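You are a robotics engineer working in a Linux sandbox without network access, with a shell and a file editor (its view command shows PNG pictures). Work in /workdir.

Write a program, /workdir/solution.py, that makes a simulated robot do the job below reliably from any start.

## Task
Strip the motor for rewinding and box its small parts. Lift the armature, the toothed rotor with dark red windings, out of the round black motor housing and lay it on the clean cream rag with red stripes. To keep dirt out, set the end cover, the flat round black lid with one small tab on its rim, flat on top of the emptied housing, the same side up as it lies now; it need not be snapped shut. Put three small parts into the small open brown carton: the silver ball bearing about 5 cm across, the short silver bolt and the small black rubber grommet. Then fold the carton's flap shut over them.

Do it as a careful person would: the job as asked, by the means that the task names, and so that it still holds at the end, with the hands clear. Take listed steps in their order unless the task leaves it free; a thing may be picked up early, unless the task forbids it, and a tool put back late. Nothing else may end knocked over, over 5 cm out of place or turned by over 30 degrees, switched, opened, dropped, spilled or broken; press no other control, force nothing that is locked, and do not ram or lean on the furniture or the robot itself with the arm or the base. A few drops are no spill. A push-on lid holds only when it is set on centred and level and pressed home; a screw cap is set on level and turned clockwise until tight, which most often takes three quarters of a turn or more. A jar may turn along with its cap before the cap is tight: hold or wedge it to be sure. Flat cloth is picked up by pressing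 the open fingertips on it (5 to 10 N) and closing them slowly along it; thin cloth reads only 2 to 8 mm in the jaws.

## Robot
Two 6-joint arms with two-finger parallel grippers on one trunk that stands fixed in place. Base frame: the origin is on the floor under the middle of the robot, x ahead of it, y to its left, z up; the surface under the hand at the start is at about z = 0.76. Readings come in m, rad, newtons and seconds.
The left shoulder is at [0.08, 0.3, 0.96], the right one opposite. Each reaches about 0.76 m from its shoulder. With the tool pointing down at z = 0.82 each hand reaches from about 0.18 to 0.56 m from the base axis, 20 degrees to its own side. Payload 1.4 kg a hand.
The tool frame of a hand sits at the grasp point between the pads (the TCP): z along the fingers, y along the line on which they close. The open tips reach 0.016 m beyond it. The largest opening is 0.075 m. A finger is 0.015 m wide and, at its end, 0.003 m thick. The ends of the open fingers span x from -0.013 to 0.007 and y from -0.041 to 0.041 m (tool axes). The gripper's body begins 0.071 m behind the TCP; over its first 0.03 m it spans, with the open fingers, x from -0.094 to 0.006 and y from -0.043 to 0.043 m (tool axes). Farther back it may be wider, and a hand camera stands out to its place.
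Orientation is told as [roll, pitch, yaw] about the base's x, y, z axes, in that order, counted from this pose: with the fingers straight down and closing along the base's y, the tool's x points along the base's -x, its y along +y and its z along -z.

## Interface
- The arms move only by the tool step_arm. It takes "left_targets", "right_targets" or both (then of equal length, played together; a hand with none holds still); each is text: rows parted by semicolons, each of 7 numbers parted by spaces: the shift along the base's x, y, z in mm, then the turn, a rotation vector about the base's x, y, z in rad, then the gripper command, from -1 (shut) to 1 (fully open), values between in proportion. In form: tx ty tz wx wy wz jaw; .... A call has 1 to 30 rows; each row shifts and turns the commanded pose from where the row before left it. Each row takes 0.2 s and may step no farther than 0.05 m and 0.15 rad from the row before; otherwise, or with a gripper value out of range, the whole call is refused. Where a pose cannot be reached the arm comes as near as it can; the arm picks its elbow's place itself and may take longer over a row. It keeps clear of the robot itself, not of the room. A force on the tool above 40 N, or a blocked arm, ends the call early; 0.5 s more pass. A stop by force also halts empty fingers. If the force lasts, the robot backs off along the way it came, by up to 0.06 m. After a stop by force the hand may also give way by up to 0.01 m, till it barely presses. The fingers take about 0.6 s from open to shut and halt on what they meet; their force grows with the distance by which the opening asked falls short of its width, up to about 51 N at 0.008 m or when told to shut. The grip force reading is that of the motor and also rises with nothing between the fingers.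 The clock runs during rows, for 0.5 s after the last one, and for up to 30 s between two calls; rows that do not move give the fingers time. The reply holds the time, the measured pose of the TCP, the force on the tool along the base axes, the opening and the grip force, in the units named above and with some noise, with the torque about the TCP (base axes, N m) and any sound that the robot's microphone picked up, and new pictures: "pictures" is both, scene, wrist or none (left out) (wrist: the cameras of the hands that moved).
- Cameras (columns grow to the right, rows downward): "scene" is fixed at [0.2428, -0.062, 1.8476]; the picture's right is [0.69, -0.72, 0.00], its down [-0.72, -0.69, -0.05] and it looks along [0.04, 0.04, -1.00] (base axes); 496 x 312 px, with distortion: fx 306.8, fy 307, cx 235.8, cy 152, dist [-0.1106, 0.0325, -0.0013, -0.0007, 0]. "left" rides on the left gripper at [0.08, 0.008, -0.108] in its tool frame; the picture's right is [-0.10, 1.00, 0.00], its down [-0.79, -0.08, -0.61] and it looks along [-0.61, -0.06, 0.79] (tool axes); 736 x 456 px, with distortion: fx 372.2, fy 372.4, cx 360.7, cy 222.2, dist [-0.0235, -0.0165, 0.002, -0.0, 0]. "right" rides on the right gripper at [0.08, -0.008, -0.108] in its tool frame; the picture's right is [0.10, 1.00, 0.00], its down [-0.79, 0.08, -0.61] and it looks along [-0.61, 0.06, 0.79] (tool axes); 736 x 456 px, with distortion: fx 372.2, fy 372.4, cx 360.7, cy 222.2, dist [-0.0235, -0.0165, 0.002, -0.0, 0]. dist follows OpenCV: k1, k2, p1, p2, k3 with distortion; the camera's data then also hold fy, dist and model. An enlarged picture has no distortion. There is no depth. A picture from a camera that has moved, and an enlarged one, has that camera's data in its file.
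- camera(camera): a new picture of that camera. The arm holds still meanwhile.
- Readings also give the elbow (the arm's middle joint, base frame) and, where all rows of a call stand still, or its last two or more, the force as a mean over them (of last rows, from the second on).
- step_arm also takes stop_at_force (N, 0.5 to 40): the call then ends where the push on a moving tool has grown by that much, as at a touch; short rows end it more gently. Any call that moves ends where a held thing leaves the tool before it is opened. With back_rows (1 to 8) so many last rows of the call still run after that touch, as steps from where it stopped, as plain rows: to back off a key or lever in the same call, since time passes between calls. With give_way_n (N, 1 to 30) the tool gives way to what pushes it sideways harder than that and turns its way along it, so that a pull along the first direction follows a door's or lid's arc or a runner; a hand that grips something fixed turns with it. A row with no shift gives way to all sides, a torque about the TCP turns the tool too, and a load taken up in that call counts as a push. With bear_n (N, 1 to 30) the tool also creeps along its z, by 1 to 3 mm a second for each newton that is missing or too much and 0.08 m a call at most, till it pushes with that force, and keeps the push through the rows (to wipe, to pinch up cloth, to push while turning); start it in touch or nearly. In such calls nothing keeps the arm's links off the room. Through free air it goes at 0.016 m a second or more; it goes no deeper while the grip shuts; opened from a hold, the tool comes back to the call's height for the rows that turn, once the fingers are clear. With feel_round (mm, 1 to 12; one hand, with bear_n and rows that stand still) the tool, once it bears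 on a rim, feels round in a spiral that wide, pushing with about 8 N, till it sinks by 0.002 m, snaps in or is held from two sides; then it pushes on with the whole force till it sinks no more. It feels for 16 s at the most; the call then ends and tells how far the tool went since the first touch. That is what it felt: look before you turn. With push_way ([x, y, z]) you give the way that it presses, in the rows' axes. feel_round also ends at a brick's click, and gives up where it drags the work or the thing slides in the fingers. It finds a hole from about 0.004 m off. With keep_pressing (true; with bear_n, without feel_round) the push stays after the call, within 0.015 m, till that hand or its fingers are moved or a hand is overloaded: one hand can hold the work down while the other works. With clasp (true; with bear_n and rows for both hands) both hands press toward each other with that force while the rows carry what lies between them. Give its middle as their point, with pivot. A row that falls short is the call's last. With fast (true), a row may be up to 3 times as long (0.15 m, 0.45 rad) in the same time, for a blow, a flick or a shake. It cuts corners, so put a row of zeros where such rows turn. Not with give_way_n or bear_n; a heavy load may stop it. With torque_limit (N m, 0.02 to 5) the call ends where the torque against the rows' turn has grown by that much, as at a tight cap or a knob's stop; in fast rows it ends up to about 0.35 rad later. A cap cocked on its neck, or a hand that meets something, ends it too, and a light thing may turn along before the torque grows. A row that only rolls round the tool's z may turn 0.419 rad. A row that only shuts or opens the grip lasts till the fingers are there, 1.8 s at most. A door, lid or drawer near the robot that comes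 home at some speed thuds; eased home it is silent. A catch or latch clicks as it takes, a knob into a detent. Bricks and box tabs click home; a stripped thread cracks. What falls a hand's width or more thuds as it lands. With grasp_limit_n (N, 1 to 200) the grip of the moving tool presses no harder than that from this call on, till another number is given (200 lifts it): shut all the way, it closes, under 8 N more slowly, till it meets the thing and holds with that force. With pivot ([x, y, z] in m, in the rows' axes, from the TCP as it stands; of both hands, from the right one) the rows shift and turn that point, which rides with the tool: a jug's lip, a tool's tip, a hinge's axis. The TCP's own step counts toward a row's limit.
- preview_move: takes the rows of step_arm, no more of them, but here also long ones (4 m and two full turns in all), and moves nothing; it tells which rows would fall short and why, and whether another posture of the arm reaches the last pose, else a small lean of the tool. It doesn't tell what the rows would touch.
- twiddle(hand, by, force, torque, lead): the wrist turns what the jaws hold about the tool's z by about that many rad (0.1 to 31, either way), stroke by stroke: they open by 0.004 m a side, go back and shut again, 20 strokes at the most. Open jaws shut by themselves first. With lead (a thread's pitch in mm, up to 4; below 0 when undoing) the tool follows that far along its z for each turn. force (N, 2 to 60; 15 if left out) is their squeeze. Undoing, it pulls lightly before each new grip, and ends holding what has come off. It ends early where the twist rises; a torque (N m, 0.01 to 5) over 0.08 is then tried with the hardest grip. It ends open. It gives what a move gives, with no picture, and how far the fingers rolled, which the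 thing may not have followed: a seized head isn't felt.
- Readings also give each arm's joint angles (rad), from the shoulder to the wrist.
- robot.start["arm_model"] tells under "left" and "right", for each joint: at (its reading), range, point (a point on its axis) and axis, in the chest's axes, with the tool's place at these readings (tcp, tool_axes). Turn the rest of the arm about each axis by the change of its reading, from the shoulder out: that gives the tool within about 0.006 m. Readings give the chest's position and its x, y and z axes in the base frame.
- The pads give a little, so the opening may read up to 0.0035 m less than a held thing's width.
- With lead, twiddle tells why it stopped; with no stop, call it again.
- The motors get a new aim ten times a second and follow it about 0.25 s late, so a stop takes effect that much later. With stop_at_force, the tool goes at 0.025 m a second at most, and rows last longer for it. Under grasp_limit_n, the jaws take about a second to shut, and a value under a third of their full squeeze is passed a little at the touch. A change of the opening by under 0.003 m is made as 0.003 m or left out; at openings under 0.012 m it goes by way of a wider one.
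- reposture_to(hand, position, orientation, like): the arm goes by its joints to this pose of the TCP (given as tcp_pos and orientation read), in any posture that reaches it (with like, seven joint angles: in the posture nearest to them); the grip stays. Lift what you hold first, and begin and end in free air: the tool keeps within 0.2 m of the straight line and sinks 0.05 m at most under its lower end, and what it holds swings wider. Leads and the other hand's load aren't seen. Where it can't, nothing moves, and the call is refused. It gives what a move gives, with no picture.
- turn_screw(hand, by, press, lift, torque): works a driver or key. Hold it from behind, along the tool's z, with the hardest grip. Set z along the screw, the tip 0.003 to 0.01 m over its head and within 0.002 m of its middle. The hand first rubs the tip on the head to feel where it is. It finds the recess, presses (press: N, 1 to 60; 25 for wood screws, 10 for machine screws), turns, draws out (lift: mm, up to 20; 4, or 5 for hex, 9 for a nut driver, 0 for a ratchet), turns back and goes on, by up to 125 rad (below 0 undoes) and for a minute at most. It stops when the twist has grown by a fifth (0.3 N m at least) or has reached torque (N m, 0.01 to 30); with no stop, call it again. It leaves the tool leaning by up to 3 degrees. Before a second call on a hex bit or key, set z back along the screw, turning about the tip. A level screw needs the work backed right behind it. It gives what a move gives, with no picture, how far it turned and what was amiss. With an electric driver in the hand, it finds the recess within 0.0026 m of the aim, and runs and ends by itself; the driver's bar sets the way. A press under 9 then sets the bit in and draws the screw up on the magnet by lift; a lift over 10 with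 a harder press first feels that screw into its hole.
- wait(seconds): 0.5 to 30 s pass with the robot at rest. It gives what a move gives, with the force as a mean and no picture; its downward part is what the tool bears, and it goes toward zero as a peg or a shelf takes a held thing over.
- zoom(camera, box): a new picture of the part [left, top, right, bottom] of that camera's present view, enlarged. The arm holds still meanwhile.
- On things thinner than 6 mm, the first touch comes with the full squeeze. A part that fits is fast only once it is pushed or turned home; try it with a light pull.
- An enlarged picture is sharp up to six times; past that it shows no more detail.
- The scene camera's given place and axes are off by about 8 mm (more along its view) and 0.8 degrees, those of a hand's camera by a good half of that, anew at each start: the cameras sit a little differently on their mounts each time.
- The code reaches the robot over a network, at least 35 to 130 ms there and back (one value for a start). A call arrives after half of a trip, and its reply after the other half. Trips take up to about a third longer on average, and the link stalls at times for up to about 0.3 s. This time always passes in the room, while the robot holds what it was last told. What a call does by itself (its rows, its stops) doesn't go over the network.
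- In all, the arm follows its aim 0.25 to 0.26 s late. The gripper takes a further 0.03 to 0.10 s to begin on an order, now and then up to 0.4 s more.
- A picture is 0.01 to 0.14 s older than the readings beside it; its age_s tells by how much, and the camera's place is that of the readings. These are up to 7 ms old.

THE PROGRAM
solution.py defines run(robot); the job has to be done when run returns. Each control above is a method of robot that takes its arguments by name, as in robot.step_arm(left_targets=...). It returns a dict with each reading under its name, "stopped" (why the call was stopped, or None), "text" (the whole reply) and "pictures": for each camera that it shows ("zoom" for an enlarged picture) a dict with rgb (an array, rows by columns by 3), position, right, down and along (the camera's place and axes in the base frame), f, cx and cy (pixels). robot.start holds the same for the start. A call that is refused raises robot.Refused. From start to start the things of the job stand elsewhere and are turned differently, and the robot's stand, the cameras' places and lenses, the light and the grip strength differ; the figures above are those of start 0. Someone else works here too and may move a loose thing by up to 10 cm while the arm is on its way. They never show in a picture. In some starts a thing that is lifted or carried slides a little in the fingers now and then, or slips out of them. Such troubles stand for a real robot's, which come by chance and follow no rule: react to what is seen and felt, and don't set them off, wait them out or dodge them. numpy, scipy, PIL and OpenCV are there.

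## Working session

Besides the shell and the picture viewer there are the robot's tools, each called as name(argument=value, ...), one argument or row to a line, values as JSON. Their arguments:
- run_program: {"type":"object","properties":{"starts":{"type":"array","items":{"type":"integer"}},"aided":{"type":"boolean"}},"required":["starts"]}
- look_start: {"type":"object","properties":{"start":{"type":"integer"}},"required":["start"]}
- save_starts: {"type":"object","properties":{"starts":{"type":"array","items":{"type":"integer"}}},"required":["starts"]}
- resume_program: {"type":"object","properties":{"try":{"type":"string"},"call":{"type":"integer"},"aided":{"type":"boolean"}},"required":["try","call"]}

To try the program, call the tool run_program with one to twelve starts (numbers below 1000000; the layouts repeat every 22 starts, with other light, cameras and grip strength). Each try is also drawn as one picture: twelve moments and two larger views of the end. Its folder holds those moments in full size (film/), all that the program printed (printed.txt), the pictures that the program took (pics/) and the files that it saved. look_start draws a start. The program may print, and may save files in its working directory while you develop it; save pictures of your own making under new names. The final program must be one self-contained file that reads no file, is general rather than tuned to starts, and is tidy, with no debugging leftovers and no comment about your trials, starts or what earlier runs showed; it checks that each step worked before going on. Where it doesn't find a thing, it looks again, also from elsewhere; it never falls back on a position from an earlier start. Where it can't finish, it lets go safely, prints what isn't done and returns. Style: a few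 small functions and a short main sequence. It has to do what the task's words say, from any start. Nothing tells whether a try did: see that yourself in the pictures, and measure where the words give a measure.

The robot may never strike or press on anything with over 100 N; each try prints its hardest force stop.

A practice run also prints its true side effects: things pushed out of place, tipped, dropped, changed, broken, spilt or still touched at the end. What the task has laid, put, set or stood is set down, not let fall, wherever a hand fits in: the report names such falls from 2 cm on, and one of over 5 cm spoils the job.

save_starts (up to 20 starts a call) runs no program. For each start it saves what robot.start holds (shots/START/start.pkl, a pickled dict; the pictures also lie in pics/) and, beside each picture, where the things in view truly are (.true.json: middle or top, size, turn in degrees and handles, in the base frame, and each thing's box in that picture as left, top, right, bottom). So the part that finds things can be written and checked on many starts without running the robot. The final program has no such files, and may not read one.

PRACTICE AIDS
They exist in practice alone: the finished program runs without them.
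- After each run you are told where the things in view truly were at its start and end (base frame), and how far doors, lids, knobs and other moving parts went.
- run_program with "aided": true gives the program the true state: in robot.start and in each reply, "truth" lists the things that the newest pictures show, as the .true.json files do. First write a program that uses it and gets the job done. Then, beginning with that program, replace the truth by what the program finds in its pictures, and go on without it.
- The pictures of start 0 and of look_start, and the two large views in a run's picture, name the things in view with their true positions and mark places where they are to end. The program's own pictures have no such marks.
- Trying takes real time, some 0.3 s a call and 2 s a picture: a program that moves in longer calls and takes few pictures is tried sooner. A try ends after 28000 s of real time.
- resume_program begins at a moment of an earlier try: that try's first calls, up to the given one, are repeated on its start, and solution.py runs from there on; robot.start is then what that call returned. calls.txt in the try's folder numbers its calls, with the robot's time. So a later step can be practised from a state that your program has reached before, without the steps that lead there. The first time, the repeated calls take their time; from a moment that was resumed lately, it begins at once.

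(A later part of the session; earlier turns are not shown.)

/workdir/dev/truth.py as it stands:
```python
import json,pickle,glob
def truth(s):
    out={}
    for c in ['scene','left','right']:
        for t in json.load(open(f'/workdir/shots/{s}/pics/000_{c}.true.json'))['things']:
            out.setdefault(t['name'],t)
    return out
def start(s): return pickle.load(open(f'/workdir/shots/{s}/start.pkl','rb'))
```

run_program(
  starts=[300,301,302,303,304,305,306,307,308,309,310,311],
)

```text
start 300: the program ran to its end; ended at 491 s after 318 calls; force stops 0; side effects: none; picture: runs/051_start300/film.png
truly, at the start (base frame, m): motor armature middle [0.43, 0.18, 0.797], turned -90.0 degrees; clean cream rag middle [0.373, 0.388, 0.761], its own corners [[0.266, 0.485, 0.761], [0.275, 0.288, 0.761], [0.473, 0.295, 0.762], [0.465, 0.492, 0.761]], 100% lying open; motor end cover middle [0.388, -0.007, 0.774], turned 161.0 degrees; motor housing middle [0.43, 0.174, 0.783], turned -90.0 degrees; old bearing middle [0.285, 0.142, 0.767], turned 58.0 degrees; small open carton middle [0.403, -0.233, 0.817], turned 179.0 degrees; rubber grommet middle [0.365, 0.092, 0.771], turned -6.0 degrees; carton flap middle [0.402, -0.301, 0.88], turned to 8.1 degrees (shut 180.0, open 0.0); air-con compressor middle [0.622, 0.295, 0.833], turned -90.0 degrees; small pry bar middle [0.675, 0.241, 0.767], turned 4.0 degrees; small spanner middle [0.71, 0.188, 0.765], turned -30.0 degrees; small hex key middle [0.715, 0.165, 0.766], turned -92.0 degrees; ball-pein hammer middle [0.652, -0.11, 0.777], turned -25.0 degrees; extension bar middle [0.648, 0.051, 0.768], turned -22.0 degrees; grey screwdriver middle [0.648, 0.011, 0.776], turned -13.0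 degrees; medium hex key middle [0.679, 0.101, 0.766], turned -160.0 degrees
truly, at the end (base frame, m): motor armature middle [0.371, 0.386, 0.793], turned -90.0 degrees; clean cream rag middle [0.373, 0.388, 0.761], its own corners [[0.266, 0.485, 0.761], [0.275, 0.288, 0.761], [0.473, 0.295, 0.762], [0.465, 0.492, 0.761]], 100% lying open; motor end cover middle [0.426, 0.168, 0.82], turned 160.0 degrees; motor housing middle [0.43, 0.173, 0.783], turned -90.0 degrees; small open carton middle [0.403, -0.233, 0.817], turned 179.0 degrees; rubber grommet middle [0.402, -0.249, 0.79], turned 43.0 degrees; short bolt middle [0.389, -0.227, 0.783], turned 50.0 degrees; carton flap middle [0.402, -0.251, 0.876], turned to 180.0 degrees (shut 180.0, open 0.0); vice jaw middle [0.38, -0.768, 0.83], slid to -0.0 (shut 0.0, open 0.08); vice screw bar middle [0.38, -0.843, 0.806], turned to -0.0 degrees (shut 0.0, open 200.0)
truly, parts that move: carton flap turns from 180 (shut) to 0 (open) degrees: 8.1 at the start, 8.1 to 180 on the way, 180 at the end; vice jaw slides from 0 (shut) to 80 (open) mm: -0 at the start, -0 to -0 on the way, -0 at the end; compressor shaft turns from 0 (shut) to 360 (open) degrees: -0 at the start, -0 to -0 on the way, -0 at the end; compressor pulley seat turns from 0 (shut) to 360 (open) degrees: 0 at the start, 0 to 0 on the way, 0 at the end; vice screw bar turns from 0 (shut) to 200 (open) degrees: -0 at the start, -0 to -0 on the way, -0 at the end
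Setback: the bearing is not where it was.
The job is done.

start 301: the program ran to its end; ended at 546 s after 421 calls; force stops 0; side effects: none; picture: runs/051_start301/film.png
truly, at the start (base frame, m): motor armature middle [0.43, 0.23, 0.797], turned -90.0 degrees; clean cream rag middle [0.373, 0.438, 0.761], its own corners [[0.266, 0.535, 0.761], [0.275, 0.338, 0.761], [0.473, 0.345, 0.762], [0.465, 0.542, 0.761]], 100% lying open; motor end cover middle [0.471, 0.05, 0.774], turned -90.0 degrees; motor housing middle [0.43, 0.224, 0.783], turned -90.0 degrees; old bearing middle [0.306, 0.235, 0.767], turned -65.0 degrees; small open carton middle [0.307, -0.104, 0.817], turned -178.0 degrees; rubber grommet middle [0.257, 0.165, 0.771], turned 136.0 degrees; short bolt middle [0.431, 0.147, 0.764], turned -48.0 degrees; carton flap middle [0.309, -0.171, 0.881], turned to 11.7 degrees (shut 180.0, open 0.0); compressor shaft middle [0.604, 0.347, 0.904], turned to -0.0 degrees (shut 0.0, open 360.0); compressor pulley seat middle [0.604, 0.347, 0.863], turned to 0.0 degrees (shut 0.0, open 360.0); air-con compressor middle [0.622, 0.345, 0.833], turned -90.0 degrees; small pry bar middle [0.675, 0.291, 0.767], turned 4.0 degrees; grey screwdriver middle [0.648, 0.061, 0.776], turned -13.0 degrees; extension bar middle [0.648, 0.101, 0.768], turned -22.0 degrees; small spanner middle [0.71, 0.238, 0.765], turned -30.0 degrees
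truly, at the end (base frame, m): motor armature middle [0.371, 0.439, 0.793], turned -90.0 degrees; clean cream rag middle [0.373, 0.438, 0.761], its own corners [[0.266, 0.535, 0.761], [0.275, 0.338, 0.761], [0.473, 0.345, 0.762], [0.465, 0.542, 0.761]], 100% lying open; motor end cover middle [0.445, 0.233, 0.82], turned -90.0 degrees; motor housing middle [0.429, 0.226, 0.783], turned -90.0 degrees; small open carton middle [0.307, -0.104, 0.817], turned -178.0 degrees; rubber grommet middle [0.308, -0.08, 0.79], turned 130.0 degrees; short bolt middle [0.267, -0.123, 0.768], turned 29.0 degrees; carton flap middle [0.307, -0.121, 0.876], turned to 180.0 degrees (shut 180.0, open 0.0); vice jaw middle [0.38, -0.718, 0.83], slid to -0.0 (shut 0.0, open 0.08); vice screw bar middle [0.38, -0.793, 0.806], turned to -0.0 degrees (shut 0.0, open 200.0)
truly, parts that move: carton flap turns from 180 (shut) to 0 (open) degrees: 11.7 at the start, 11.7 to 180 on the way, 180 at the end; compressor shaft turns from 0 (shut) to 360 (open) degrees: -0 at the start, -0 to -0 on the way, -0 at the end; compressor pulley seat turns from 0 (shut) to 360 (open) degrees: 0 at the start, 0 to 0 on the way, 0 at the end; vice jaw slides from 0 (shut) to 80 (open) mm: -0 at the start, -0 to -0 on the way, -0 at the end; vice screw bar turns from 0 (shut) to 200 (open) degrees: -0 at the start, -0 to -0 on the way, -0 at the end
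The job is done.

start 302: the program ran to its end; ended at 549 s after 451 calls; force stops 0; side effects: none; picture: runs/051_start302/film.png
truly, at the start (base frame, m): motor armature middle [0.43, 0.23, 0.797], turned -90.0 degrees; clean cream rag middle [0.373, 0.438, 0.761], its own corners [[0.266, 0.535, 0.761], [0.275, 0.338, 0.761], [0.473, 0.345, 0.762], [0.465, 0.542, 0.761]], 100% lying open; motor end cover middle [0.398, 0.071, 0.774], turned -14.0 degrees; motor housing middle [0.43, 0.224, 0.783], turned -90.0 degrees; old bearing middle [0.325, 0.234, 0.767], turned -95.0 degrees; small open carton middle [0.328, -0.137, 0.817], turned -25.0 degrees; rubber grommet middle [0.253, -0.007, 0.771], turned 176.0 degrees; short bolt middle [0.345, 0.181, 0.764], turned -58.0 degrees; carton flap middle [0.357, -0.076, 0.881], turned to 11.7 degrees (shut 180.0, open 0.0); compressor shaft middle [0.604, 0.347, 0.904], turned to -0.0 degrees (shut 0.0, open 360.0); compressor pulley seat middle [0.604, 0.347, 0.863], turned to 0.0 degrees (shut 0.0, open 360.0); air-con compressor middle [0.622, 0.345, 0.833], turned -90.0 degrees; small pry bar middle [0.675, 0.291, 0.767], turned 4.0 degrees; grey screwdriver middle [0.648, 0.061, 0.776], turned -13.0 degrees; extension bar middle [0.648, 0.101, 0.768], turned -22.0 degrees; small spanner middle [0.71, 0.238, 0.765], turned -30.0 degrees
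truly, at the end (base frame, m): motor armature middle [0.37, 0.437, 0.793], turned -87.0 degrees; clean cream rag middle [0.373, 0.438, 0.761], its own corners [[0.266, 0.535, 0.761], [0.275, 0.338, 0.761], [0.473, 0.345, 0.762], [0.465, 0.542, 0.761]], 100% lying open; motor end cover middle [0.427, 0.243, 0.82], turned 17.0 degrees; motor housing middle [0.428, 0.226, 0.783], turned -90.0 degrees; old bearing middle [0.325, -0.137, 0.771], turned -138.0 degrees; small open carton middle [0.328, -0.137, 0.817], turned -25.0 degrees; rubber grommet middle [0.321, -0.135, 0.791], turned -160.0 degrees; short bolt middle [0.292, -0.116, 0.768], turned 154.0 degrees; carton flap middle [0.335, -0.121, 0.876], turned to 180.0 degrees (shut 180.0, open 0.0); vice jaw middle [0.38, -0.718, 0.83], slid to -0.0 (shut 0.0, open 0.08); vice screw bar middle [0.38, -0.793, 0.806], turned to -0.0 degrees (shut 0.0, open 200.0)
truly, parts that move: carton flap turns from 180 (shut) to 0 (open) degrees: 11.7 at the start, 11.7 to 180 on the way, 180 at the end; compressor shaft turns from 0 (shut) to 360 (open) degrees: -0 at the start, -0 to -0 on the way, -0 at the end; compressor pulley seat turns from 0 (shut) to 360 (open) degrees: 0 at the start, 0 to 0 on the way, 0 at the end; vice jaw slides from 0 (shut) to 80 (open) mm: -0 at the start, -0 to -0 on the way, -0 at the end; vice screw bar turns from 0 (shut) to 200 (open) degrees: -0 at the start, -0 to -0 on the way, -0 at the end
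The job is done.

start 303: the program ran to its end; ended at 526 s after 371 calls; force stops 0; side effects: none; picture: runs/051_start303/film.png
truly, at the start (base frame, m): motor armature middle [0.43, 0.23, 0.797], turned -90.0 degrees; clean cream rag middle [0.373, 0.438, 0.761], its own corners [[0.266, 0.535, 0.761], [0.275, 0.338, 0.761], [0.473, 0.345, 0.762], [0.465, 0.542, 0.761]], 100% lying open; motor end cover middle [0.471, 0.05, 0.774], turned -90.0 degrees; motor housing middle [0.43, 0.224, 0.783], turned -90.0 degrees; old bearing middle [0.263, 0.241, 0.767], turned -74.0 degrees; small open carton middle [0.371, -0.16, 0.817], turned 62.0 degrees; rubber grommet middle [0.35, 0.004, 0.771], turned -82.0 degrees; carton flap middle [0.312, -0.128, 0.881], turned to 11.7 degrees (shut 180.0, open 0.0); compressor shaft middle [0.604, 0.347, 0.904], turned to -0.0 degrees (shut 0.0, open 360.0); air-con compressor middle [0.622, 0.345, 0.833], turned -90.0 degrees; small pry bar middle [0.675, 0.291, 0.767], turned 4.0 degrees; grey screwdriver middle [0.648, 0.061, 0.776], turned -13.0 degrees; extension bar middle [0.648, 0.101, 0.768], turned -22.0 degrees; small spanner middle [0.71, 0.238, 0.765], turned -30.0 degrees; small hex key middle [0.715, 0.215, 0.766], turned -92.0 degrees; medium hex key middle [0.679, 0.151, 0.766], turned -160.0 degrees
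truly, at the end (base frame, m): motor armature middle [0.369, 0.438, 0.793], turned -90.0 degrees; clean cream rag middle [0.373, 0.438, 0.761], its own corners [[0.266, 0.535, 0.761], [0.275, 0.338, 0.761], [0.473, 0.345, 0.762], [0.465, 0.542, 0.761]], 100% lying open; motor end cover middle [0.444, 0.232, 0.82], turned -90.0 degrees; motor housing middle [0.429, 0.226, 0.783], turned -90.0 degrees; small open carton middle [0.371, -0.16, 0.817], turned 62.0 degrees; rubber grommet middle [0.369, -0.16, 0.79], turned -107.0 degrees; short bolt middle [0.335, -0.19, 0.768], turned -175.0 degrees; carton flap middle [0.356, -0.152, 0.876], turned to 180.0 degrees (shut 180.0, open 0.0); vice jaw middle [0.38, -0.718, 0.83], slid to -0.0 (shut 0.0, open 0.08); vice screw bar middle [0.38, -0.793, 0.806], turned to -0.0 degrees (shut 0.0, open 200.0)
truly, parts that move: carton flap turns from 180 (shut) to 0 (open) degrees: 11.7 at the start, 11.7 to 180 on the way, 180 at the end; compressor shaft turns from 0 (shut) to 360 (open) degrees: -0 at the start, -0 to -0 on the way, -0 at the end; compressor pulley seat turns from 0 (shut) to 360 (open) degrees: 0 at the start, 0 to 0 on the way, 0 at the end; vice jaw slides from 0 (shut) to 80 (open) mm: -0 at the start, -0 to -0 on the way, -0 at the end; vice screw bar turns from 0 (shut) to 200 (open) degrees: -0 at the start, -0 to -0 on the way, -0 at the end
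The job is done.

start 304: the program ran to its end; ended at 544 s after 374 calls; force stops 0; side effects: none; picture: runs/051_start304/film.png
truly, at the start (base frame, m): motor armature middle [0.48, 0.23, 0.797], turned -90.0 degrees; clean cream rag middle [0.423, 0.438, 0.761], its own corners [[0.316, 0.535, 0.761], [0.325, 0.338, 0.761], [0.523, 0.345, 0.762], [0.515, 0.542, 0.761]], 100% lying open; motor end cover middle [0.521, 0.05, 0.774], turned -90.0 degrees; motor housing middle [0.48, 0.224, 0.783], turned -90.0 degrees; old bearing middle [0.363, 0.264, 0.767], turned -128.0 degrees; small open carton middle [0.461, -0.19, 0.817], turned -72.0 degrees; rubber grommet middle [0.421, 0.002, 0.771], turned -7.0 degrees; short bolt middle [0.476, 0.121, 0.764], turned 28.0 degrees; carton flap middle [0.525, -0.169, 0.881], turned to 11.7 degrees (shut 180.0, open 0.0); compressor pulley seat middle [0.654, 0.347, 0.863], turned to 0.0 degrees (shut 0.0, open 360.0); air-con compressor middle [0.672, 0.345, 0.833], turned -90.0 degrees; small pry bar middle [0.725, 0.291, 0.767], turned 4.0 degrees; grey screwdriver middle [0.698, 0.061, 0.776], turned -13.0 degrees; extension bar middle [0.698, 0.101, 0.768], turned -22.0 degrees; small spanner middle [0.76, 0.238, 0.765], turned -30.0 degrees; small hex key middle [0.765, 0.215, 0.766], turned -92.0 degrees
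truly, at the end (base frame, m): motor armature middle [0.422, 0.434, 0.793], turned -90.0 degrees; clean cream rag middle [0.423, 0.438, 0.761], its own corners [[0.316, 0.535, 0.761], [0.325, 0.338, 0.761], [0.523, 0.345, 0.762], [0.515, 0.542, 0.761]], 100% lying open; motor end cover middle [0.487, 0.231, 0.82], turned -90.0 degrees; motor housing middle [0.476, 0.225, 0.783], turned -90.0 degrees; old bearing middle [0.458, -0.191, 0.771], turned -51.0 degrees; small open carton middle [0.462, -0.19, 0.817], turned -73.0 degrees; short bolt middle [0.466, -0.145, 0.768], turned 39.0 degrees; carton flap middle [0.479, -0.185, 0.876], turned to 180.0 degrees (shut 180.0, open 0.0); vice jaw middle [0.43, -0.718, 0.83], slid to -0.0 (shut 0.0, open 0.08); vice screw bar middle [0.43, -0.793, 0.806], turned to -0.0 degrees (shut 0.0, open 200.0)
truly, parts that move: carton flap turns from 180 (shut) to 0 (open) degrees: 11.7 at the start, 11.7 to 180 on the way, 180 at the end; compressor pulley seat turns from 0 (shut) to 360 (open) degrees: 0 at the start, 0 to 0 on the way, 0 at the end; vice jaw slides from 0 (shut) to 80 (open) mm: -0 at the start, -0 to -0 on the way, -0 at the end; compressor shaft turns from 0 (shut) to 360 (open) degrees: -0 at the start, -0 to -0 on the way, -0 at the end; vice screw bar turns from 0 (shut) to 200 (open) degrees: -0 at the start, -0 to -0 on the way, -0 at the end
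The job is done.

start 305: the program ran to its end; ended at 563 s after 413 calls; force stops 0; side effects: none; picture: runs/051_start305/film.png
truly, at the start (base frame, m): motor armature middle [0.43, 0.23, 0.797], turned -90.0 degrees; clean cream rag middle [0.373, 0.438, 0.761], its own corners [[0.266, 0.535, 0.761], [0.275, 0.338, 0.761], [0.473, 0.345, 0.762], [0.465, 0.542, 0.761]], 100% lying open; motor end cover middle [0.471, 0.05, 0.774], turned -90.0 degrees; motor housing middle [0.43, 0.224, 0.783], turned -90.0 degrees; old bearing middle [0.242, 0.234, 0.767], turned 104.0 degrees; small open carton middle [0.284, -0.173, 0.817], turned -29.0 degrees; rubber grommet middle [0.317, -0.005, 0.771], turned 155.0 degrees; short bolt middle [0.344, 0.264, 0.764], turned 1.0 degrees; carton flap middle [0.317, -0.115, 0.881], turned to 11.7 degrees (shut 180.0, open 0.0); air-con compressor middle [0.622, 0.345, 0.833], turned -90.0 degrees; small pry bar middle [0.675, 0.291, 0.767], turned 4.0 degrees; grey screwdriver middle [0.648, 0.061, 0.776], turned -13.0 degrees; extension bar middle [0.648, 0.101, 0.768], turned -22.0 degrees; small spanner middle [0.71, 0.238, 0.765], turned -30.0 degrees; small hex key middle [0.715, 0.215, 0.766], turned -92.0 degrees; medium hex key middle [0.679, 0.151, 0.766], turned -160.0 degrees
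truly, at the end (base frame, m): motor armature middle [0.367, 0.438, 0.794], turned -89.0 degrees; clean cream rag middle [0.373, 0.438, 0.761], its own corners [[0.266, 0.535, 0.761], [0.275, 0.338, 0.761], [0.473, 0.345, 0.762], [0.465, 0.542, 0.761]], 100% lying open; motor end cover middle [0.442, 0.232, 0.82], turned -91.0 degrees; motor housing middle [0.43, 0.226, 0.783], turned -90.0 degrees; old bearing middle [0.282, -0.178, 0.771], turned 20.0 degrees; small open carton middle [0.284, -0.173, 0.817], turned -29.0 degrees; short bolt middle [0.247, -0.152, 0.768], turned 121.0 degrees; carton flap middle [0.293, -0.158, 0.876], turned to 180.0 degrees (shut 180.0, open 0.0); vice jaw middle [0.38, -0.718, 0.83], slid to -0.0 (shut 0.0, open 0.08); vice screw bar middle [0.38, -0.793, 0.806], turned to -0.0 degrees (shut 0.0, open 200.0)
truly, parts that move: carton flap turns from 180 (shut) to 0 (open) degrees: 11.7 at the start, 11.3 to 180 on the way, 180 at the end; vice jaw slides from 0 (shut) to 80 (open) mm: -0 at the start, -0 to -0 on the way, -0 at the end; compressor shaft turns from 0 (shut) to 360 (open) degrees: -0 at the start, -0 to -0 on the way, -0 at the end; compressor pulley seat turns from 0 (shut) to 360 (open) degrees: 0 at the start, 0 to 0 on the way, 0 at the end; vice screw bar turns from 0 (shut) to 200 (open) degrees: -0 at the start, -0 to -0 on the way, -0 at the end
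The job is done.

start 306: the program ran to its end; ended at 443 s after 279 calls; force stops 0; side effects: none; picture: runs/051_start306/film.png
truly, at the start (base frame, m): motor armature middle [0.43, 0.23, 0.797], turned -90.0 degrees; clean cream rag middle [0.373, 0.438, 0.761], its own corners [[0.266, 0.535, 0.761], [0.275, 0.338, 0.761], [0.473, 0.345, 0.762], [0.465, 0.542, 0.761]], 100% lying open; motor end cover middle [0.416, 0.058, 0.774], turned -3.0 degrees; motor housing middle [0.43, 0.224, 0.783], turned -90.0 degrees; old bearing middle [0.243, 0.177, 0.767], turned 172.0 degrees; small open carton middle [0.28, -0.092, 0.817], turned 163.0 degrees; rubber grommet middle [0.26, 0.061, 0.771], turned -135.0 degrees; carton flap middle [0.261, -0.156, 0.881], turned to 11.7 degrees (shut 180.0, open 0.0); air-con compressor middle [0.622, 0.345, 0.833], turned -90.0 degrees; small pry bar middle [0.675, 0.291, 0.767], turned 4.0 degrees; grey screwdriver middle [0.648, 0.061, 0.776], turned -13.0 degrees; extension bar middle [0.648, 0.101, 0.768], turned -22.0 degrees; small spanner middle [0.71, 0.238, 0.765], turned -30.0 degrees; small hex key middle [0.715, 0.215, 0.766], turned -92.0 degrees; medium hex key middle [0.679, 0.151, 0.766], turned -160.0 degrees; chrome wrench socket middle [0.763, 0.281, 0.772], turned -5.0 degrees
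truly, at the end (base frame, m): motor armature middle [0.37, 0.438, 0.793], turned -90.0 degrees; clean cream rag middle [0.373, 0.438, 0.761], its own corners [[0.266, 0.535, 0.761], [0.275, 0.338, 0.761], [0.473, 0.345, 0.762], [0.465, 0.542, 0.761]], 100% lying open; motor end cover middle [0.429, 0.241, 0.82], turned -4.0 degrees; motor housing middle [0.428, 0.225, 0.783], turned -90.0 degrees; old bearing middle [0.279, -0.103, 0.771], turned -105.0 degrees; small open carton middle [0.28, -0.092, 0.817], turned 163.0 degrees; rubber grommet middle [0.282, -0.101, 0.789], turned -25.0 degrees; short bolt middle [0.241, -0.079, 0.768], turned -2.0 degrees; carton flap middle [0.275, -0.108, 0.876], turned to 180.0 degrees (shut 180.0, open 0.0); vice jaw middle [0.38, -0.718, 0.83], slid to -0.0 (shut 0.0, open 0.08); vice screw bar middle [0.38, -0.793, 0.806], turned to -0.0 degrees (shut 0.0, open 200.0)
truly, parts that move: carton flap turns from 180 (shut) to 0 (open) degrees: 11.7 at the start, 11.7 to 180 on the way, 180 at the end; vice jaw slides from 0 (shut) to 80 (open) mm: -0 at the start, -0 to -0 on the way, -0 at the end; compressor shaft turns from 0 (shut) to 360 (open) degrees: -0 at the start, -0 to -0 on the way, -0 at the end; compressor pulley seat turns from 0 (shut) to 360 (open) degrees: 0 at the start, 0 to 0 on the way, 0 at the end; vice screw bar turns from 0 (shut) to 200 (open) degrees: -0 at the start, -0 to -0 on the way, -0 at the end
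The job is done.

start 307: the program ran to its end; ended at 493 s after 315 calls; force stops 0; side effects: none; picture: runs/051_start307/film.png
truly, at the start (base frame, m): motor armature middle [0.43, 0.18, 0.797], turned -90.0 degrees; clean cream rag middle [0.373, 0.388, 0.761], its own corners [[0.266, 0.485, 0.761], [0.275, 0.288, 0.761], [0.473, 0.295, 0.762], [0.465, 0.492, 0.761]], 100% lying open; motor end cover middle [0.471, 0.0, 0.774], turned -90.0 degrees; motor housing middle [0.43, 0.174, 0.783], turned -90.0 degrees; old bearing middle [0.314, 0.189, 0.767], turned 76.0 degrees; small open carton middle [0.292, -0.163, 0.817], turned -19.0 degrees; rubber grommet middle [0.322, 0.064, 0.771], turned -84.0 degrees; short bolt middle [0.33, 0.122, 0.764], turned -43.0 degrees; carton flap middle [0.314, -0.1, 0.881], turned to 11.7 degrees (shut 180.0, open 0.0); compressor shaft middle [0.604, 0.297, 0.904], turned to -0.0 degrees (shut 0.0, open 360.0); compressor pulley seat middle [0.604, 0.297, 0.863], turned to 0.0 degrees (shut 0.0, open 360.0); air-con compressor middle [0.622, 0.295, 0.833], turned -90.0 degrees; small pry bar middle [0.675, 0.241, 0.767], turned 4.0 degrees; small spanner middle [0.71, 0.188, 0.765], turned -30.0 degrees; small hex key middle [0.715, 0.165, 0.766], turned -92.0 degrees; ball-pein hammer middle [0.652, -0.11, 0.777], turned -25.0 degrees
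truly, at the end (base frame, m): motor armature middle [0.37, 0.387, 0.793], turned -90.0 degrees; clean cream rag middle [0.373, 0.388, 0.761], its own corners [[0.266, 0.485, 0.761], [0.275, 0.288, 0.761], [0.473, 0.295, 0.762], [0.465, 0.492, 0.761]], 100% lying open; motor end cover middle [0.44, 0.182, 0.82], turned -90.0 degrees; motor housing middle [0.428, 0.176, 0.783], turned -90.0 degrees; old bearing middle [0.288, -0.169, 0.771], turned -178.0 degrees; small open carton middle [0.292, -0.163, 0.817], turned -19.0 degrees; rubber grommet middle [0.289, -0.168, 0.791], turned 24.0 degrees; carton flap middle [0.298, -0.147, 0.876], turned to 180.0 degrees (shut 180.0, open 0.0); vice jaw middle [0.38, -0.768, 0.83], slid to -0.0 (shut 0.0, open 0.08); vice screw bar middle [0.38, -0.843, 0.806], turned to -0.0 degrees (shut 0.0, open 200.0)
truly, parts that move: carton flap turns from 180 (shut) to 0 (open) degrees: 11.7 at the start, 11.7 to 180 on the way, 180 at the end; compressor shaft turns from 0 (shut) to 360 (open) degrees: -0 at the start, -0 to -0 on the way, -0 at the end; compressor pulley seat turns from 0 (shut) to 360 (open) degrees: 0 at the start, 0 to 0 on the way, 0 at the end; vice jaw slides from 0 (shut) to 80 (open) mm: -0 at the start, -0 to -0 on the way, -0 at the end; vice screw bar turns from 0 (shut) to 200 (open) degrees: -0 at the start, -0 to -0 on the way, -0 at the end
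Setback: the bearing is not where it was.
The job is done.

start 308: the program ran to its end; ended at 486 s after 408 calls; force stops 0; side effects: none; picture: runs/051_start308/film.png
truly, at the start (base frame, m): motor armature middle [0.43, 0.23, 0.797], turned -90.0 degrees; clean cream rag middle [0.373, 0.438, 0.761], its own corners [[0.266, 0.535, 0.761], [0.275, 0.338, 0.761], [0.473, 0.345, 0.762], [0.465, 0.542, 0.761]], 100% lying open; motor end cover middle [0.471, 0.05, 0.774], turned -90.0 degrees; motor housing middle [0.43, 0.224, 0.783], turned -90.0 degrees; old bearing middle [0.323, 0.235, 0.767], turned 167.0 degrees; small open carton middle [0.336, -0.17, 0.817], turned 10.0 degrees; rubber grommet middle [0.238, 0.114, 0.771], turned -132.0 degrees; short bolt middle [0.324, 0.165, 0.764], turned -77.0 degrees; carton flap middle [0.325, -0.104, 0.881], turned to 11.7 degrees (shut 180.0, open 0.0); compressor shaft middle [0.604, 0.347, 0.904], turned to -0.0 degrees (shut 0.0, open 360.0); compressor pulley seat middle [0.604, 0.347, 0.863], turned to 0.0 degrees (shut 0.0, open 360.0); air-con compressor middle [0.622, 0.345, 0.833], turned -90.0 degrees; small pry bar middle [0.675, 0.291, 0.767], turned 4.0 degrees; grey screwdriver middle [0.648, 0.061, 0.776], turned -13.0 degrees; extension bar middle [0.648, 0.101, 0.768], turned -22.0 degrees; small spanner middle [0.71, 0.238, 0.765], turned -30.0 degrees
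truly, at the end (base frame, m): motor armature middle [0.37, 0.436, 0.793], turned -90.0 degrees; clean cream rag middle [0.373, 0.438, 0.761], its own corners [[0.266, 0.535, 0.761], [0.275, 0.338, 0.761], [0.473, 0.345, 0.762], [0.465, 0.542, 0.761]], 100% lying open; motor end cover middle [0.439, 0.232, 0.82], turned -90.0 degrees; motor housing middle [0.428, 0.226, 0.783], turned -90.0 degrees; old bearing middle [0.337, -0.163, 0.771], turned -115.0 degrees; small open carton middle [0.335, -0.172, 0.817], turned 9.0 degrees; rubber grommet middle [0.338, -0.16, 0.789], turned -5.0 degrees; short bolt middle [0.3, -0.184, 0.768], turned 171.0 degrees; carton flap middle [0.332, -0.154, 0.876], turned to 180.0 degrees (shut 180.0, open 0.0); vice jaw middle [0.38, -0.718, 0.83], slid to -0.0 (shut 0.0, open 0.08); vice screw bar middle [0.38, -0.793, 0.806], turned to -0.0 degrees (shut 0.0, open 200.0)
truly, parts that move: carton flap turns from 180 (shut) to 0 (open) degrees: 11.7 at the start, 11.6 to 180 on the way, 180 at the end; compressor shaft turns from 0 (shut) to 360 (open) degrees: -0 at the start, -0 to -0 on the way, -0 at the end; compressor pulley seat turns from 0 (shut) to 360 (open) degrees: 0 at the start, 0 to 0 on the way, 0 at the end; vice jaw slides from 0 (shut) to 80 (open) mm: -0 at the start, -0 to -0 on the way, -0 at the end; vice screw bar turns from 0 (shut) to 200 (open) degrees: -0 at the start, -0 to -0 on the way, -0 at the end
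The job is done.

start 309: the program ran to its end; ended at 440 s after 344 calls; force stops 0; side effects: none; picture: runs/051_start309/film.png
truly, at the start (base frame, m): motor armature middle [0.48, 0.18, 0.797], turned -90.0 degrees; clean cream rag middle [0.423, 0.388, 0.761], its own corners [[0.316, 0.485, 0.761], [0.325, 0.288, 0.761], [0.523, 0.295, 0.762], [0.515, 0.492, 0.761]], 100% lying open; motor end cover middle [0.521, 0.0, 0.774], turned -90.0 degrees; motor housing middle [0.48, 0.174, 0.783], turned -90.0 degrees; old bearing middle [0.321, 0.185, 0.767], turned -121.0 degrees; small open carton middle [0.324, -0.103, 0.817], turned 101.0 degrees; rubber grommet middle [0.395, 0.009, 0.771], turned -77.0 degrees; short bolt middle [0.394, 0.071, 0.764], turned 155.0 degrees; carton flap middle [0.258, -0.116, 0.881], turned to 11.7 degrees (shut 180.0, open 0.0); compressor shaft middle [0.654, 0.297, 0.904], turned to -0.0 degrees (shut 0.0, open 360.0); air-con compressor middle [0.672, 0.295, 0.833], turned -90.0 degrees; small pry bar middle [0.725, 0.241, 0.767], turned 4.0 degrees; small spanner middle [0.76, 0.188, 0.765], turned -30.0 degrees; grey screwdriver middle [0.698, 0.011, 0.776], turned -13.0 degrees; small hex key middle [0.765, 0.165, 0.766], turned -92.0 degrees; extension bar middle [0.698, 0.051, 0.768], turned -22.0 degrees
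truly, at the end (base frame, m): motor armature middle [0.414, 0.386, 0.793], turned -88.0 degrees; clean cream rag middle [0.423, 0.388, 0.761], its own corners [[0.316, 0.485, 0.761], [0.325, 0.288, 0.761], [0.523, 0.295, 0.762], [0.515, 0.492, 0.761]], 100% lying open; motor end cover middle [0.487, 0.18, 0.82], turned -90.0 degrees; motor housing middle [0.478, 0.175, 0.783], turned -90.0 degrees; small open carton middle [0.323, -0.105, 0.817], turned 103.0 degrees; carton flap middle [0.306, -0.109, 0.876], turned to 180.0 degrees (shut 180.0, open 0.0); six-hundred-millimetre wiper pack middle [0.181, 0.956, 1.07], turned 0.0 degrees; vice jaw middle [0.43, -0.768, 0.83], slid to -0.0 (shut 0.0, open 0.08); six-hundred-millimetre wiper pack middle [0.263, 0.952, 1.07], turned 0.0 degrees; vice screw bar middle [0.43, -0.843, 0.806], turned to -0.0 degrees (shut 0.0, open 200.0)
truly, parts that move: carton flap turns from 180 (shut) to 0 (open) degrees: 11.7 at the start, 11.7 to 180 on the way, 180 at the end; compressor shaft turns from 0 (shut) to 360 (open) degrees: -0 at the start, -0 to -0 on the way, -0 at the end; vice jaw slides from 0 (shut) to 80 (open) mm: -0 at the start, -0 to -0 on the way, -0 at the end; compressor pulley seat turns from 0 (shut) to 360 (open) degrees: 0 at the start, 0 to 0 on the way, 0 at the end; vice screw bar turns from 0 (shut) to 200 (open) degrees: -0 at the start, -0 to -0 on the way, -0 at the end
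The job is done.

start 310: the program ran to its end; ended at 570 s after 476 calls; force stops 0; side effects: none; picture: runs/051_start310/film.png
truly, at the start (base frame, m): motor armature middle [0.48, 0.23, 0.797], turned -90.0 degrees; clean cream rag middle [0.423, 0.438, 0.761], its own corners [[0.316, 0.535, 0.761], [0.325, 0.338, 0.761], [0.523, 0.345, 0.762], [0.515, 0.542, 0.761]], 100% lying open; motor end cover middle [0.461, 0.004, 0.774], turned 180.0 degrees; motor housing middle [0.48, 0.224, 0.783], turned -90.0 degrees; old bearing middle [0.333, 0.287, 0.767], turned 124.0 degrees; small open carton middle [0.402, -0.218, 0.817], turned 5.0 degrees; rubber grommet middle [0.38, 0.01, 0.771], turned -144.0 degrees; carton flap middle [0.396, -0.151, 0.881], turned to 11.7 degrees (shut 180.0, open 0.0); compressor shaft middle [0.654, 0.347, 0.904], turned to -0.0 degrees (shut 0.0, open 360.0); compressor pulley seat middle [0.654, 0.347, 0.863], turned to 0.0 degrees (shut 0.0, open 360.0); air-con compressor middle [0.672, 0.345, 0.833], turned -90.0 degrees; small pry bar middle [0.725, 0.291, 0.767], turned 4.0 degrees; grey screwdriver middle [0.698, 0.061, 0.776], turned -13.0 degrees; extension bar middle [0.698, 0.101, 0.768], turned -22.0 degrees; small spanner middle [0.76, 0.238, 0.765], turned -30.0 degrees; small hex key middle [0.765, 0.215, 0.766], turned -92.0 degrees
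truly, at the end (base frame, m): motor armature middle [0.421, 0.437, 0.793], turned -90.0 degrees; clean cream rag middle [0.423, 0.438, 0.761], its own corners [[0.316, 0.535, 0.761], [0.325, 0.338, 0.761], [0.523, 0.345, 0.762], [0.515, 0.542, 0.761]], 100% lying open; motor end cover middle [0.477, 0.22, 0.82], turned -178.0 degrees; motor housing middle [0.477, 0.225, 0.783], turned -90.0 degrees; old bearing middle [0.401, -0.231, 0.771], turned -167.0 degrees; small open carton middle [0.402, -0.218, 0.817], turned 5.0 degrees; short bolt middle [0.384, -0.218, 0.783], turned 99.0 degrees; carton flap middle [0.4, -0.201, 0.876], turned to 180.0 degrees (shut 180.0, open 0.0); vice jaw middle [0.43, -0.718, 0.83], slid to -0.0 (shut 0.0, open 0.08); vice screw bar middle [0.43, -0.793, 0.806], turned to -0.0 degrees (shut 0.0, open 200.0)
truly, parts that move: carton flap turns from 180 (shut) to 0 (open) degrees: 11.7 at the start, 11.7 to 180 on the way, 180 at the end; compressor shaft turns from 0 (shut) to 360 (open) degrees: -0 at the start, -0 to -0 on the way, -0 at the end; compressor pulley seat turns from 0 (shut) to 360 (open) degrees: 0 at the start, 0 to 0 on the way, 0 at the end; vice jaw slides from 0 (shut) to 80 (open) mm: -0 at the start, -0 to -0 on the way, -0 at the end; vice screw bar turns from 0 (shut) to 200 (open) degrees: -0 at the start, -0 to -0 on the way, -0 at the end
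The job is done.

start 311: the program ran to its end; ended at 544 s after 440 calls; force stops 0; side effects: none; picture: runs/051_start311/film.png
truly, at the start (base frame, m): motor armature middle [0.43, 0.18, 0.797], turned -90.0 degrees; clean cream rag middle [0.373, 0.388, 0.761], its own corners [[0.266, 0.485, 0.761], [0.275, 0.288, 0.761], [0.473, 0.295, 0.762], [0.465, 0.492, 0.761]], 100% lying open; motor end cover middle [0.471, 0.0, 0.774], turned -90.0 degrees; motor housing middle [0.43, 0.174, 0.783], turned -90.0 degrees; old bearing middle [0.286, 0.226, 0.767], turned 50.0 degrees; small open carton middle [0.368, -0.24, 0.817], turned -134.0 degrees; rubber grommet middle [0.279, -0.074, 0.771], turned 39.0 degrees; carton flap middle [0.416, -0.287, 0.881], turned to 11.7 degrees (shut 180.0, open 0.0); compressor shaft middle [0.604, 0.297, 0.904], turned to -0.0 degrees (shut 0.0, open 360.0); compressor pulley seat middle [0.604, 0.297, 0.863], turned to 0.0 degrees (shut 0.0, open 360.0); air-con compressor middle [0.622, 0.295, 0.833], turned -90.0 degrees; ball-pein hammer middle [0.652, -0.11, 0.777], turned -25.0 degrees; small pry bar middle [0.675, 0.241, 0.767], turned 4.0 degrees; blue screwdriver middle [0.67, -0.083, 0.774], turned 157.0 degrees; large hex key middle [0.744, -0.14, 0.767], turned -134.0 degrees; black impact wrench socket middle [0.757, -0.135, 0.782], turned -90.0 degrees
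truly, at the end (base frame, m): motor armature middle [0.368, 0.385, 0.794], turned -90.0 degrees; clean cream rag middle [0.373, 0.388, 0.761], its own corners [[0.266, 0.485, 0.761], [0.275, 0.288, 0.761], [0.473, 0.295, 0.762], [0.465, 0.492, 0.761]], 100% lying open; motor end cover middle [0.436, 0.179, 0.82], turned -90.0 degrees; motor housing middle [0.428, 0.173, 0.783], turned -90.0 degrees; old bearing middle [0.362, -0.235, 0.771], turned 45.0 degrees; small open carton middle [0.369, -0.24, 0.817], turned -133.0 degrees; short bolt middle [0.349, -0.28, 0.768], turned -85.0 degrees; carton flap middle [0.382, -0.252, 0.876], turned to 180.0 degrees (shut 180.0, open 0.0); vice jaw middle [0.38, -0.768, 0.83], slid to -0.0 (shut 0.0, open 0.08); six-hundred-millimetre wiper pack middle [0.131, 0.956, 1.07], turned 0.0 degrees; six-hundred-millimetre wiper pack middle [0.049, 0.952, 1.07], turned 0.0 degrees; six-hundred-millimetre wiper pack middle [0.213, 0.952, 1.07], turned 0.0 degrees; vice screw bar middle [0.38, -0.843, 0.806], turned to -0.0 degrees (shut 0.0, open 200.0); six-hundred-millimetre wiper pack middle [0.049, 1.027, 1.07], turned 0.0 degrees
truly, parts that move: carton flap turns from 180 (shut) to 0 (open) degrees: 11.7 at the start, 11.7 to 180 on the way, 180 at the end; compressor shaft turns from 0 (shut) to 360 (open) degrees: -0 at the start, -0 to -0 on the way, -0 at the end; compressor pulley seat turns from 0 (shut) to 360 (open) degrees: 0 at the start, 0 to 0 on the way, 0 at the end; vice jaw slides from 0 (shut) to 80 (open) mm: -0 at the start, -0 to -0 on the way, -0 at the end; vice screw bar turns from 0 (shut) to 200 (open) degrees: -0 at the start, -0 to -0 on the way, -0 at the end
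Setback: the grommet is not where it was.
The job is done.
```

```bash
cd /workdir && md5sum solution.py tmp/final_051.py && ls runs | tail -15 && ls runs/051_start309 runs/051_start309/pics | head -80 && cat tmp/b.py | head -80
```

```text
f27361cbd64b8340b62f4fac8a0b5c00  solution.py
f27361cbd64b8340b62f4fac8a0b5c00  tmp/final_051.py
049_start234
049_start235
050_start224
051_start300
051_start301
051_start302
051_start303
051_start304
051_start305
051_start306
051_start307
051_start308
051_start309
051_start310
051_start311
runs/051_start309:
calls.txt
film
film.png
pics
printed.txt
solution.py

runs/051_start309/pics:
000_left.json
000_left.png
000_right.json
000_right.png
000_scene.json
000_scene.png
009_zoom.json
009_zoom.png
010_zoom.json
010_zoom.png
011_zoom.json
011_zoom.png
012_zoom.json
012_zoom.png
013_zoom.json
013_zoom.png
014_zoom.json
014_zoom.png
015_zoom.json
015_zoom.png
016_zoom.json
016_zoom.png
017_zoom.json
017_zoom.png
018_zoom.json
018_zoom.png
019_zoom.json
019_zoom.png
020_zoom.json
020_zoom.png
021_zoom.json
021_zoom.png
022_zoom.json
022_zoom.png
023_zoom.json
023_zoom.png
024_zoom.json
024_zoom.png
025_zoom.json
025_zoom.png
026_zoom.json
026_zoom.png
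027_zoom.json
027_zoom.png
028_zoom.json
028_zoom.png
029_zoom.json
029_zoom.png
030_zoom.json
030_zoom.png
032_left.json
032_left.png
035_left.json
035_left.png
037_left.json
037_left.png
040_left.json
040_left.png
042_left.json
042_left.png
045_left.json
045_left.png
047_left.json
047_left.png
050_left.json
050_left.png
052_left.json
052_left.png
056_right.json
056_right.png
059_right.json
exec(open('/workdir/dev/rec.py').read())
import os,time
class FakeArm:
    def can_follow(s,p): return True
def bench_of(run,ck=3):
    st=pickle.load(open(f'/workdir/runs/{run}/ck_{ck}.pkl','rb'))
    b=Bench.__new__(Bench); b.__dict__.update(st['bench'],things={k:Found(*v) for k,v in st['things'].items()},strictness=dict.fromkeys(KINDS,1.0),arms={s:FakeArm() for s in SIDES},tried=[])
    return b
fmt=lambda r:'%.2f (%d,%d) %d'%(r.score,*r.place[:2]*1000,np.degrees(r.yaw))+' RIM'*r.on_rim
```

```bash
cd /workdir && cat dev/off.py | head -80; echo ------; cat dev/rec.py | head -80; echo -----; cat runs/051_start309/printed.txt; tail -80 runs/051_start309/calls.txt | cut -c1-160
```

```text
import sys,json,glob,pickle,numpy as np,cv2
from PIL import Image
src=''.join(open(f).read() for f in sorted(glob.glob('/workdir/src/[a-z]_*.py')))
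exec(src+open('/workdir/dev/dbg.py').read(),globals())
def load(p):
    p=p[:-4] if p.endswith('.png') else p
    d=json.load(open(p+'.json')); d['rgb']=np.array(Image.open(p+'.png').convert('RGB')); return View(d)
def save(im,p='/workdir/tmp/a.png'): Image.fromarray(np.clip(im,0,255).astype(np.uint8)).save(p)
def topview(im): return im[::-1,::-1]
def unpack(d):
    v=View.__new__(View); v.__dict__.update(d); v.free=np.ones(v.rgb.shape[:2],np.uint8); return v
def data(run):
    D=pickle.load(open(f'/workdir/runs/{run}/data.pkl','rb'))
    D['mosaic']=Mosaic([unpack(d) for d in D['mosaic']],None)
    L=[]
    for n,side,read,d in D['looks']:
        v=unpack(d); v.side,v.read,v.name=side,read,n; L.append(v)
    D['looks']=L
    return D
sys.path.insert(0,'/workdir/dev'); from mont import mont
def wood_of(s):
    return wood_colour(s)
_data=data
def data(run):
    D=_data(run)
    for s in [D['mosaic']]+D['looks']: s.wood=wood_of(s)
    return D
from truth import truth
def raw_mosaic(run,n=30):
    fs=sorted(glob.glob(f'/workdir/runs/{run}/pics/*_zoom.png')); vs=[]; last=None
    p0=json.load(open(f'/workdir/runs/{run}/pics/000_scene.json'))['position']
    for f in fs:
        k=int(f.split('/')[-1][:3])
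        if last is not None and k>last+1: break
        v=load(f)
        if np.allclose(v.given[:3,3],p0,atol=1e-3): vs.append(v); last=k
    m=Mosaic(vs,None); m.wood=wood_colour(m); return m
def caldata(run):
    D=pickle.load(open(f'/workdir/runs/{run}/cal.pkl','rb'))
    def un(d): v=View.__new__(View); v.__dict__.update(d); return v
    return Mosaic([un(d) for d in D['mosaic']],D['wood']),[un(d) for d in D['views']]
------
exec(open('/workdir/dev/off.py').read())
_IDX={}
def index(run):
    if run not in _IDX:
        p=f'/workdir/runs/{run}/index.pkl'
        try: _IDX[run]=pickle.load(open(p,'rb'))
        except FileNotFoundError:
            _IDX[run]={int(np.array(Image.open(f).convert('RGB')).sum()):f for f in glob.glob(f'/workdir/runs/{run}/pics/*.png')}
            pickle.dump(_IDX[run],open(p,'wb'))
    return _IDX[run]
def source_of(run,d):
    vs=[]
    for x in d['views']:
        v=View.__new__(View); v.file=index(run)[x['sum']]; v.rgb=np.array(Image.open(v.file).convert('RGB'))
        v.pose,v.lens,v.dist,v.free=x['pose'],x['lens'],x['dist'],cv2.imdecode(x['free'],0); v.wood=d['wood']; vs.append(v)
    return Mosaic(vs,d['wood']) if d['mosaic'] else vs[0]
def records(run,name=None,scene=None):
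    R=pickle.load(open(f'/workdir/runs/{run}/records.pkl','rb'))
    return [dict(r,run=run) for r in R if (name is None or r['name']==name) and (scene is None or r['source']['mosaic']==scene)]
def src_of(r): return source_of(r['run'],r['source'])
def patch(s,place,half=0.03,z=0.005,step=0.00025):
    c,w=s.sample(grid(place,half,TABLE+z,step)); return topview(np.clip(c/s.wood*190,0,255)*(0.4+0.6*(w>0))[...,None])
def tiles(ims,cols,p='/workdir/tmp/a.png'):
    ims=list(ims)
    while len(ims)%cols: ims.append(ims[0]*0)
    save(np.vstack([np.hstack(ims[i:i+cols]) for i in range(0,len(ims),cols)]),p)
-----
The job is done.
265 338.5 s preview_move
266 344.0 s step_arm
267 346.0 s step_arm
268 346.7 s step_arm
269 347.9 s step_arm
270 349.1 s step_arm
271 349.8 s step_arm
272 351.0 s step_arm
273 352.6 s step_arm
274 355.1 s step_arm
275 356.9 s step_arm
276 359.2 s step_arm
277 359.5 s preview_move
278 361.6 s step_arm
279 362.4 s step_arm
280 366.6 s step_arm
281 367.4 s step_arm
282 368.4 s step_arm
283 370.3 s step_arm
284 371.5 s step_arm
285 372.6 s step_arm
286 373.8 s step_arm
287 374.9 s step_arm
288 376.1 s step_arm
289 376.8 s step_arm
290 377.8 s step_arm
291 378.7 s step_arm
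292 379.7 s step_arm
293 380.6 s step_arm
294 382.0 s step_arm
295 383.8 s step_arm
296 384.5 s step_arm
297 388.9 s step_arm
298 388.9 s zoom
299 389.0 s zoom
300 389.0 s zoom
301 389.1 s zoom
302 389.1 s zoom
303 389.2 s zoom
304 389.3 s zoom
305 389.3 s zoom
306 389.4 s zoom
307 389.4 s zoom
308 389.5 s zoom
309 389.6 s zoom
310 389.6 s zoom
311 389.7 s zoom
312 389.7 s zoom
313 389.8 s zoom
314 402.3 s preview_move
315 408.2 s step_arm
316 410.0 s step_arm
317 410.8 s step_arm
318 413.5 s step_arm
319 415.3 s step_arm
320 421.8 s step_arm
321 424.4 s step_arm
322 428.5 s step_arm
323 429.7 s step_arm
324 430.4 s step_arm
325 431.6 s step_arm
326 433.4 s step_arm
327 434.1 s step_arm
328 439.3 s step_arm
329 439.3 s zoom
330 439.4 s zoom
331 439.4 s zoom
332 439.5 s zoom
333 439.6 s zoom
334 439.6 s zoom
335 439.7 s zoom
336 439.7 s zoom
337 439.8 s zoom
338 439.9 s zoom
339 439.9 s zoom
340 440.0 s zoom
341 440.0 s zoom
342 440.1 s zoom
343 440.1 s zoom
344 440.2 s zoom
```

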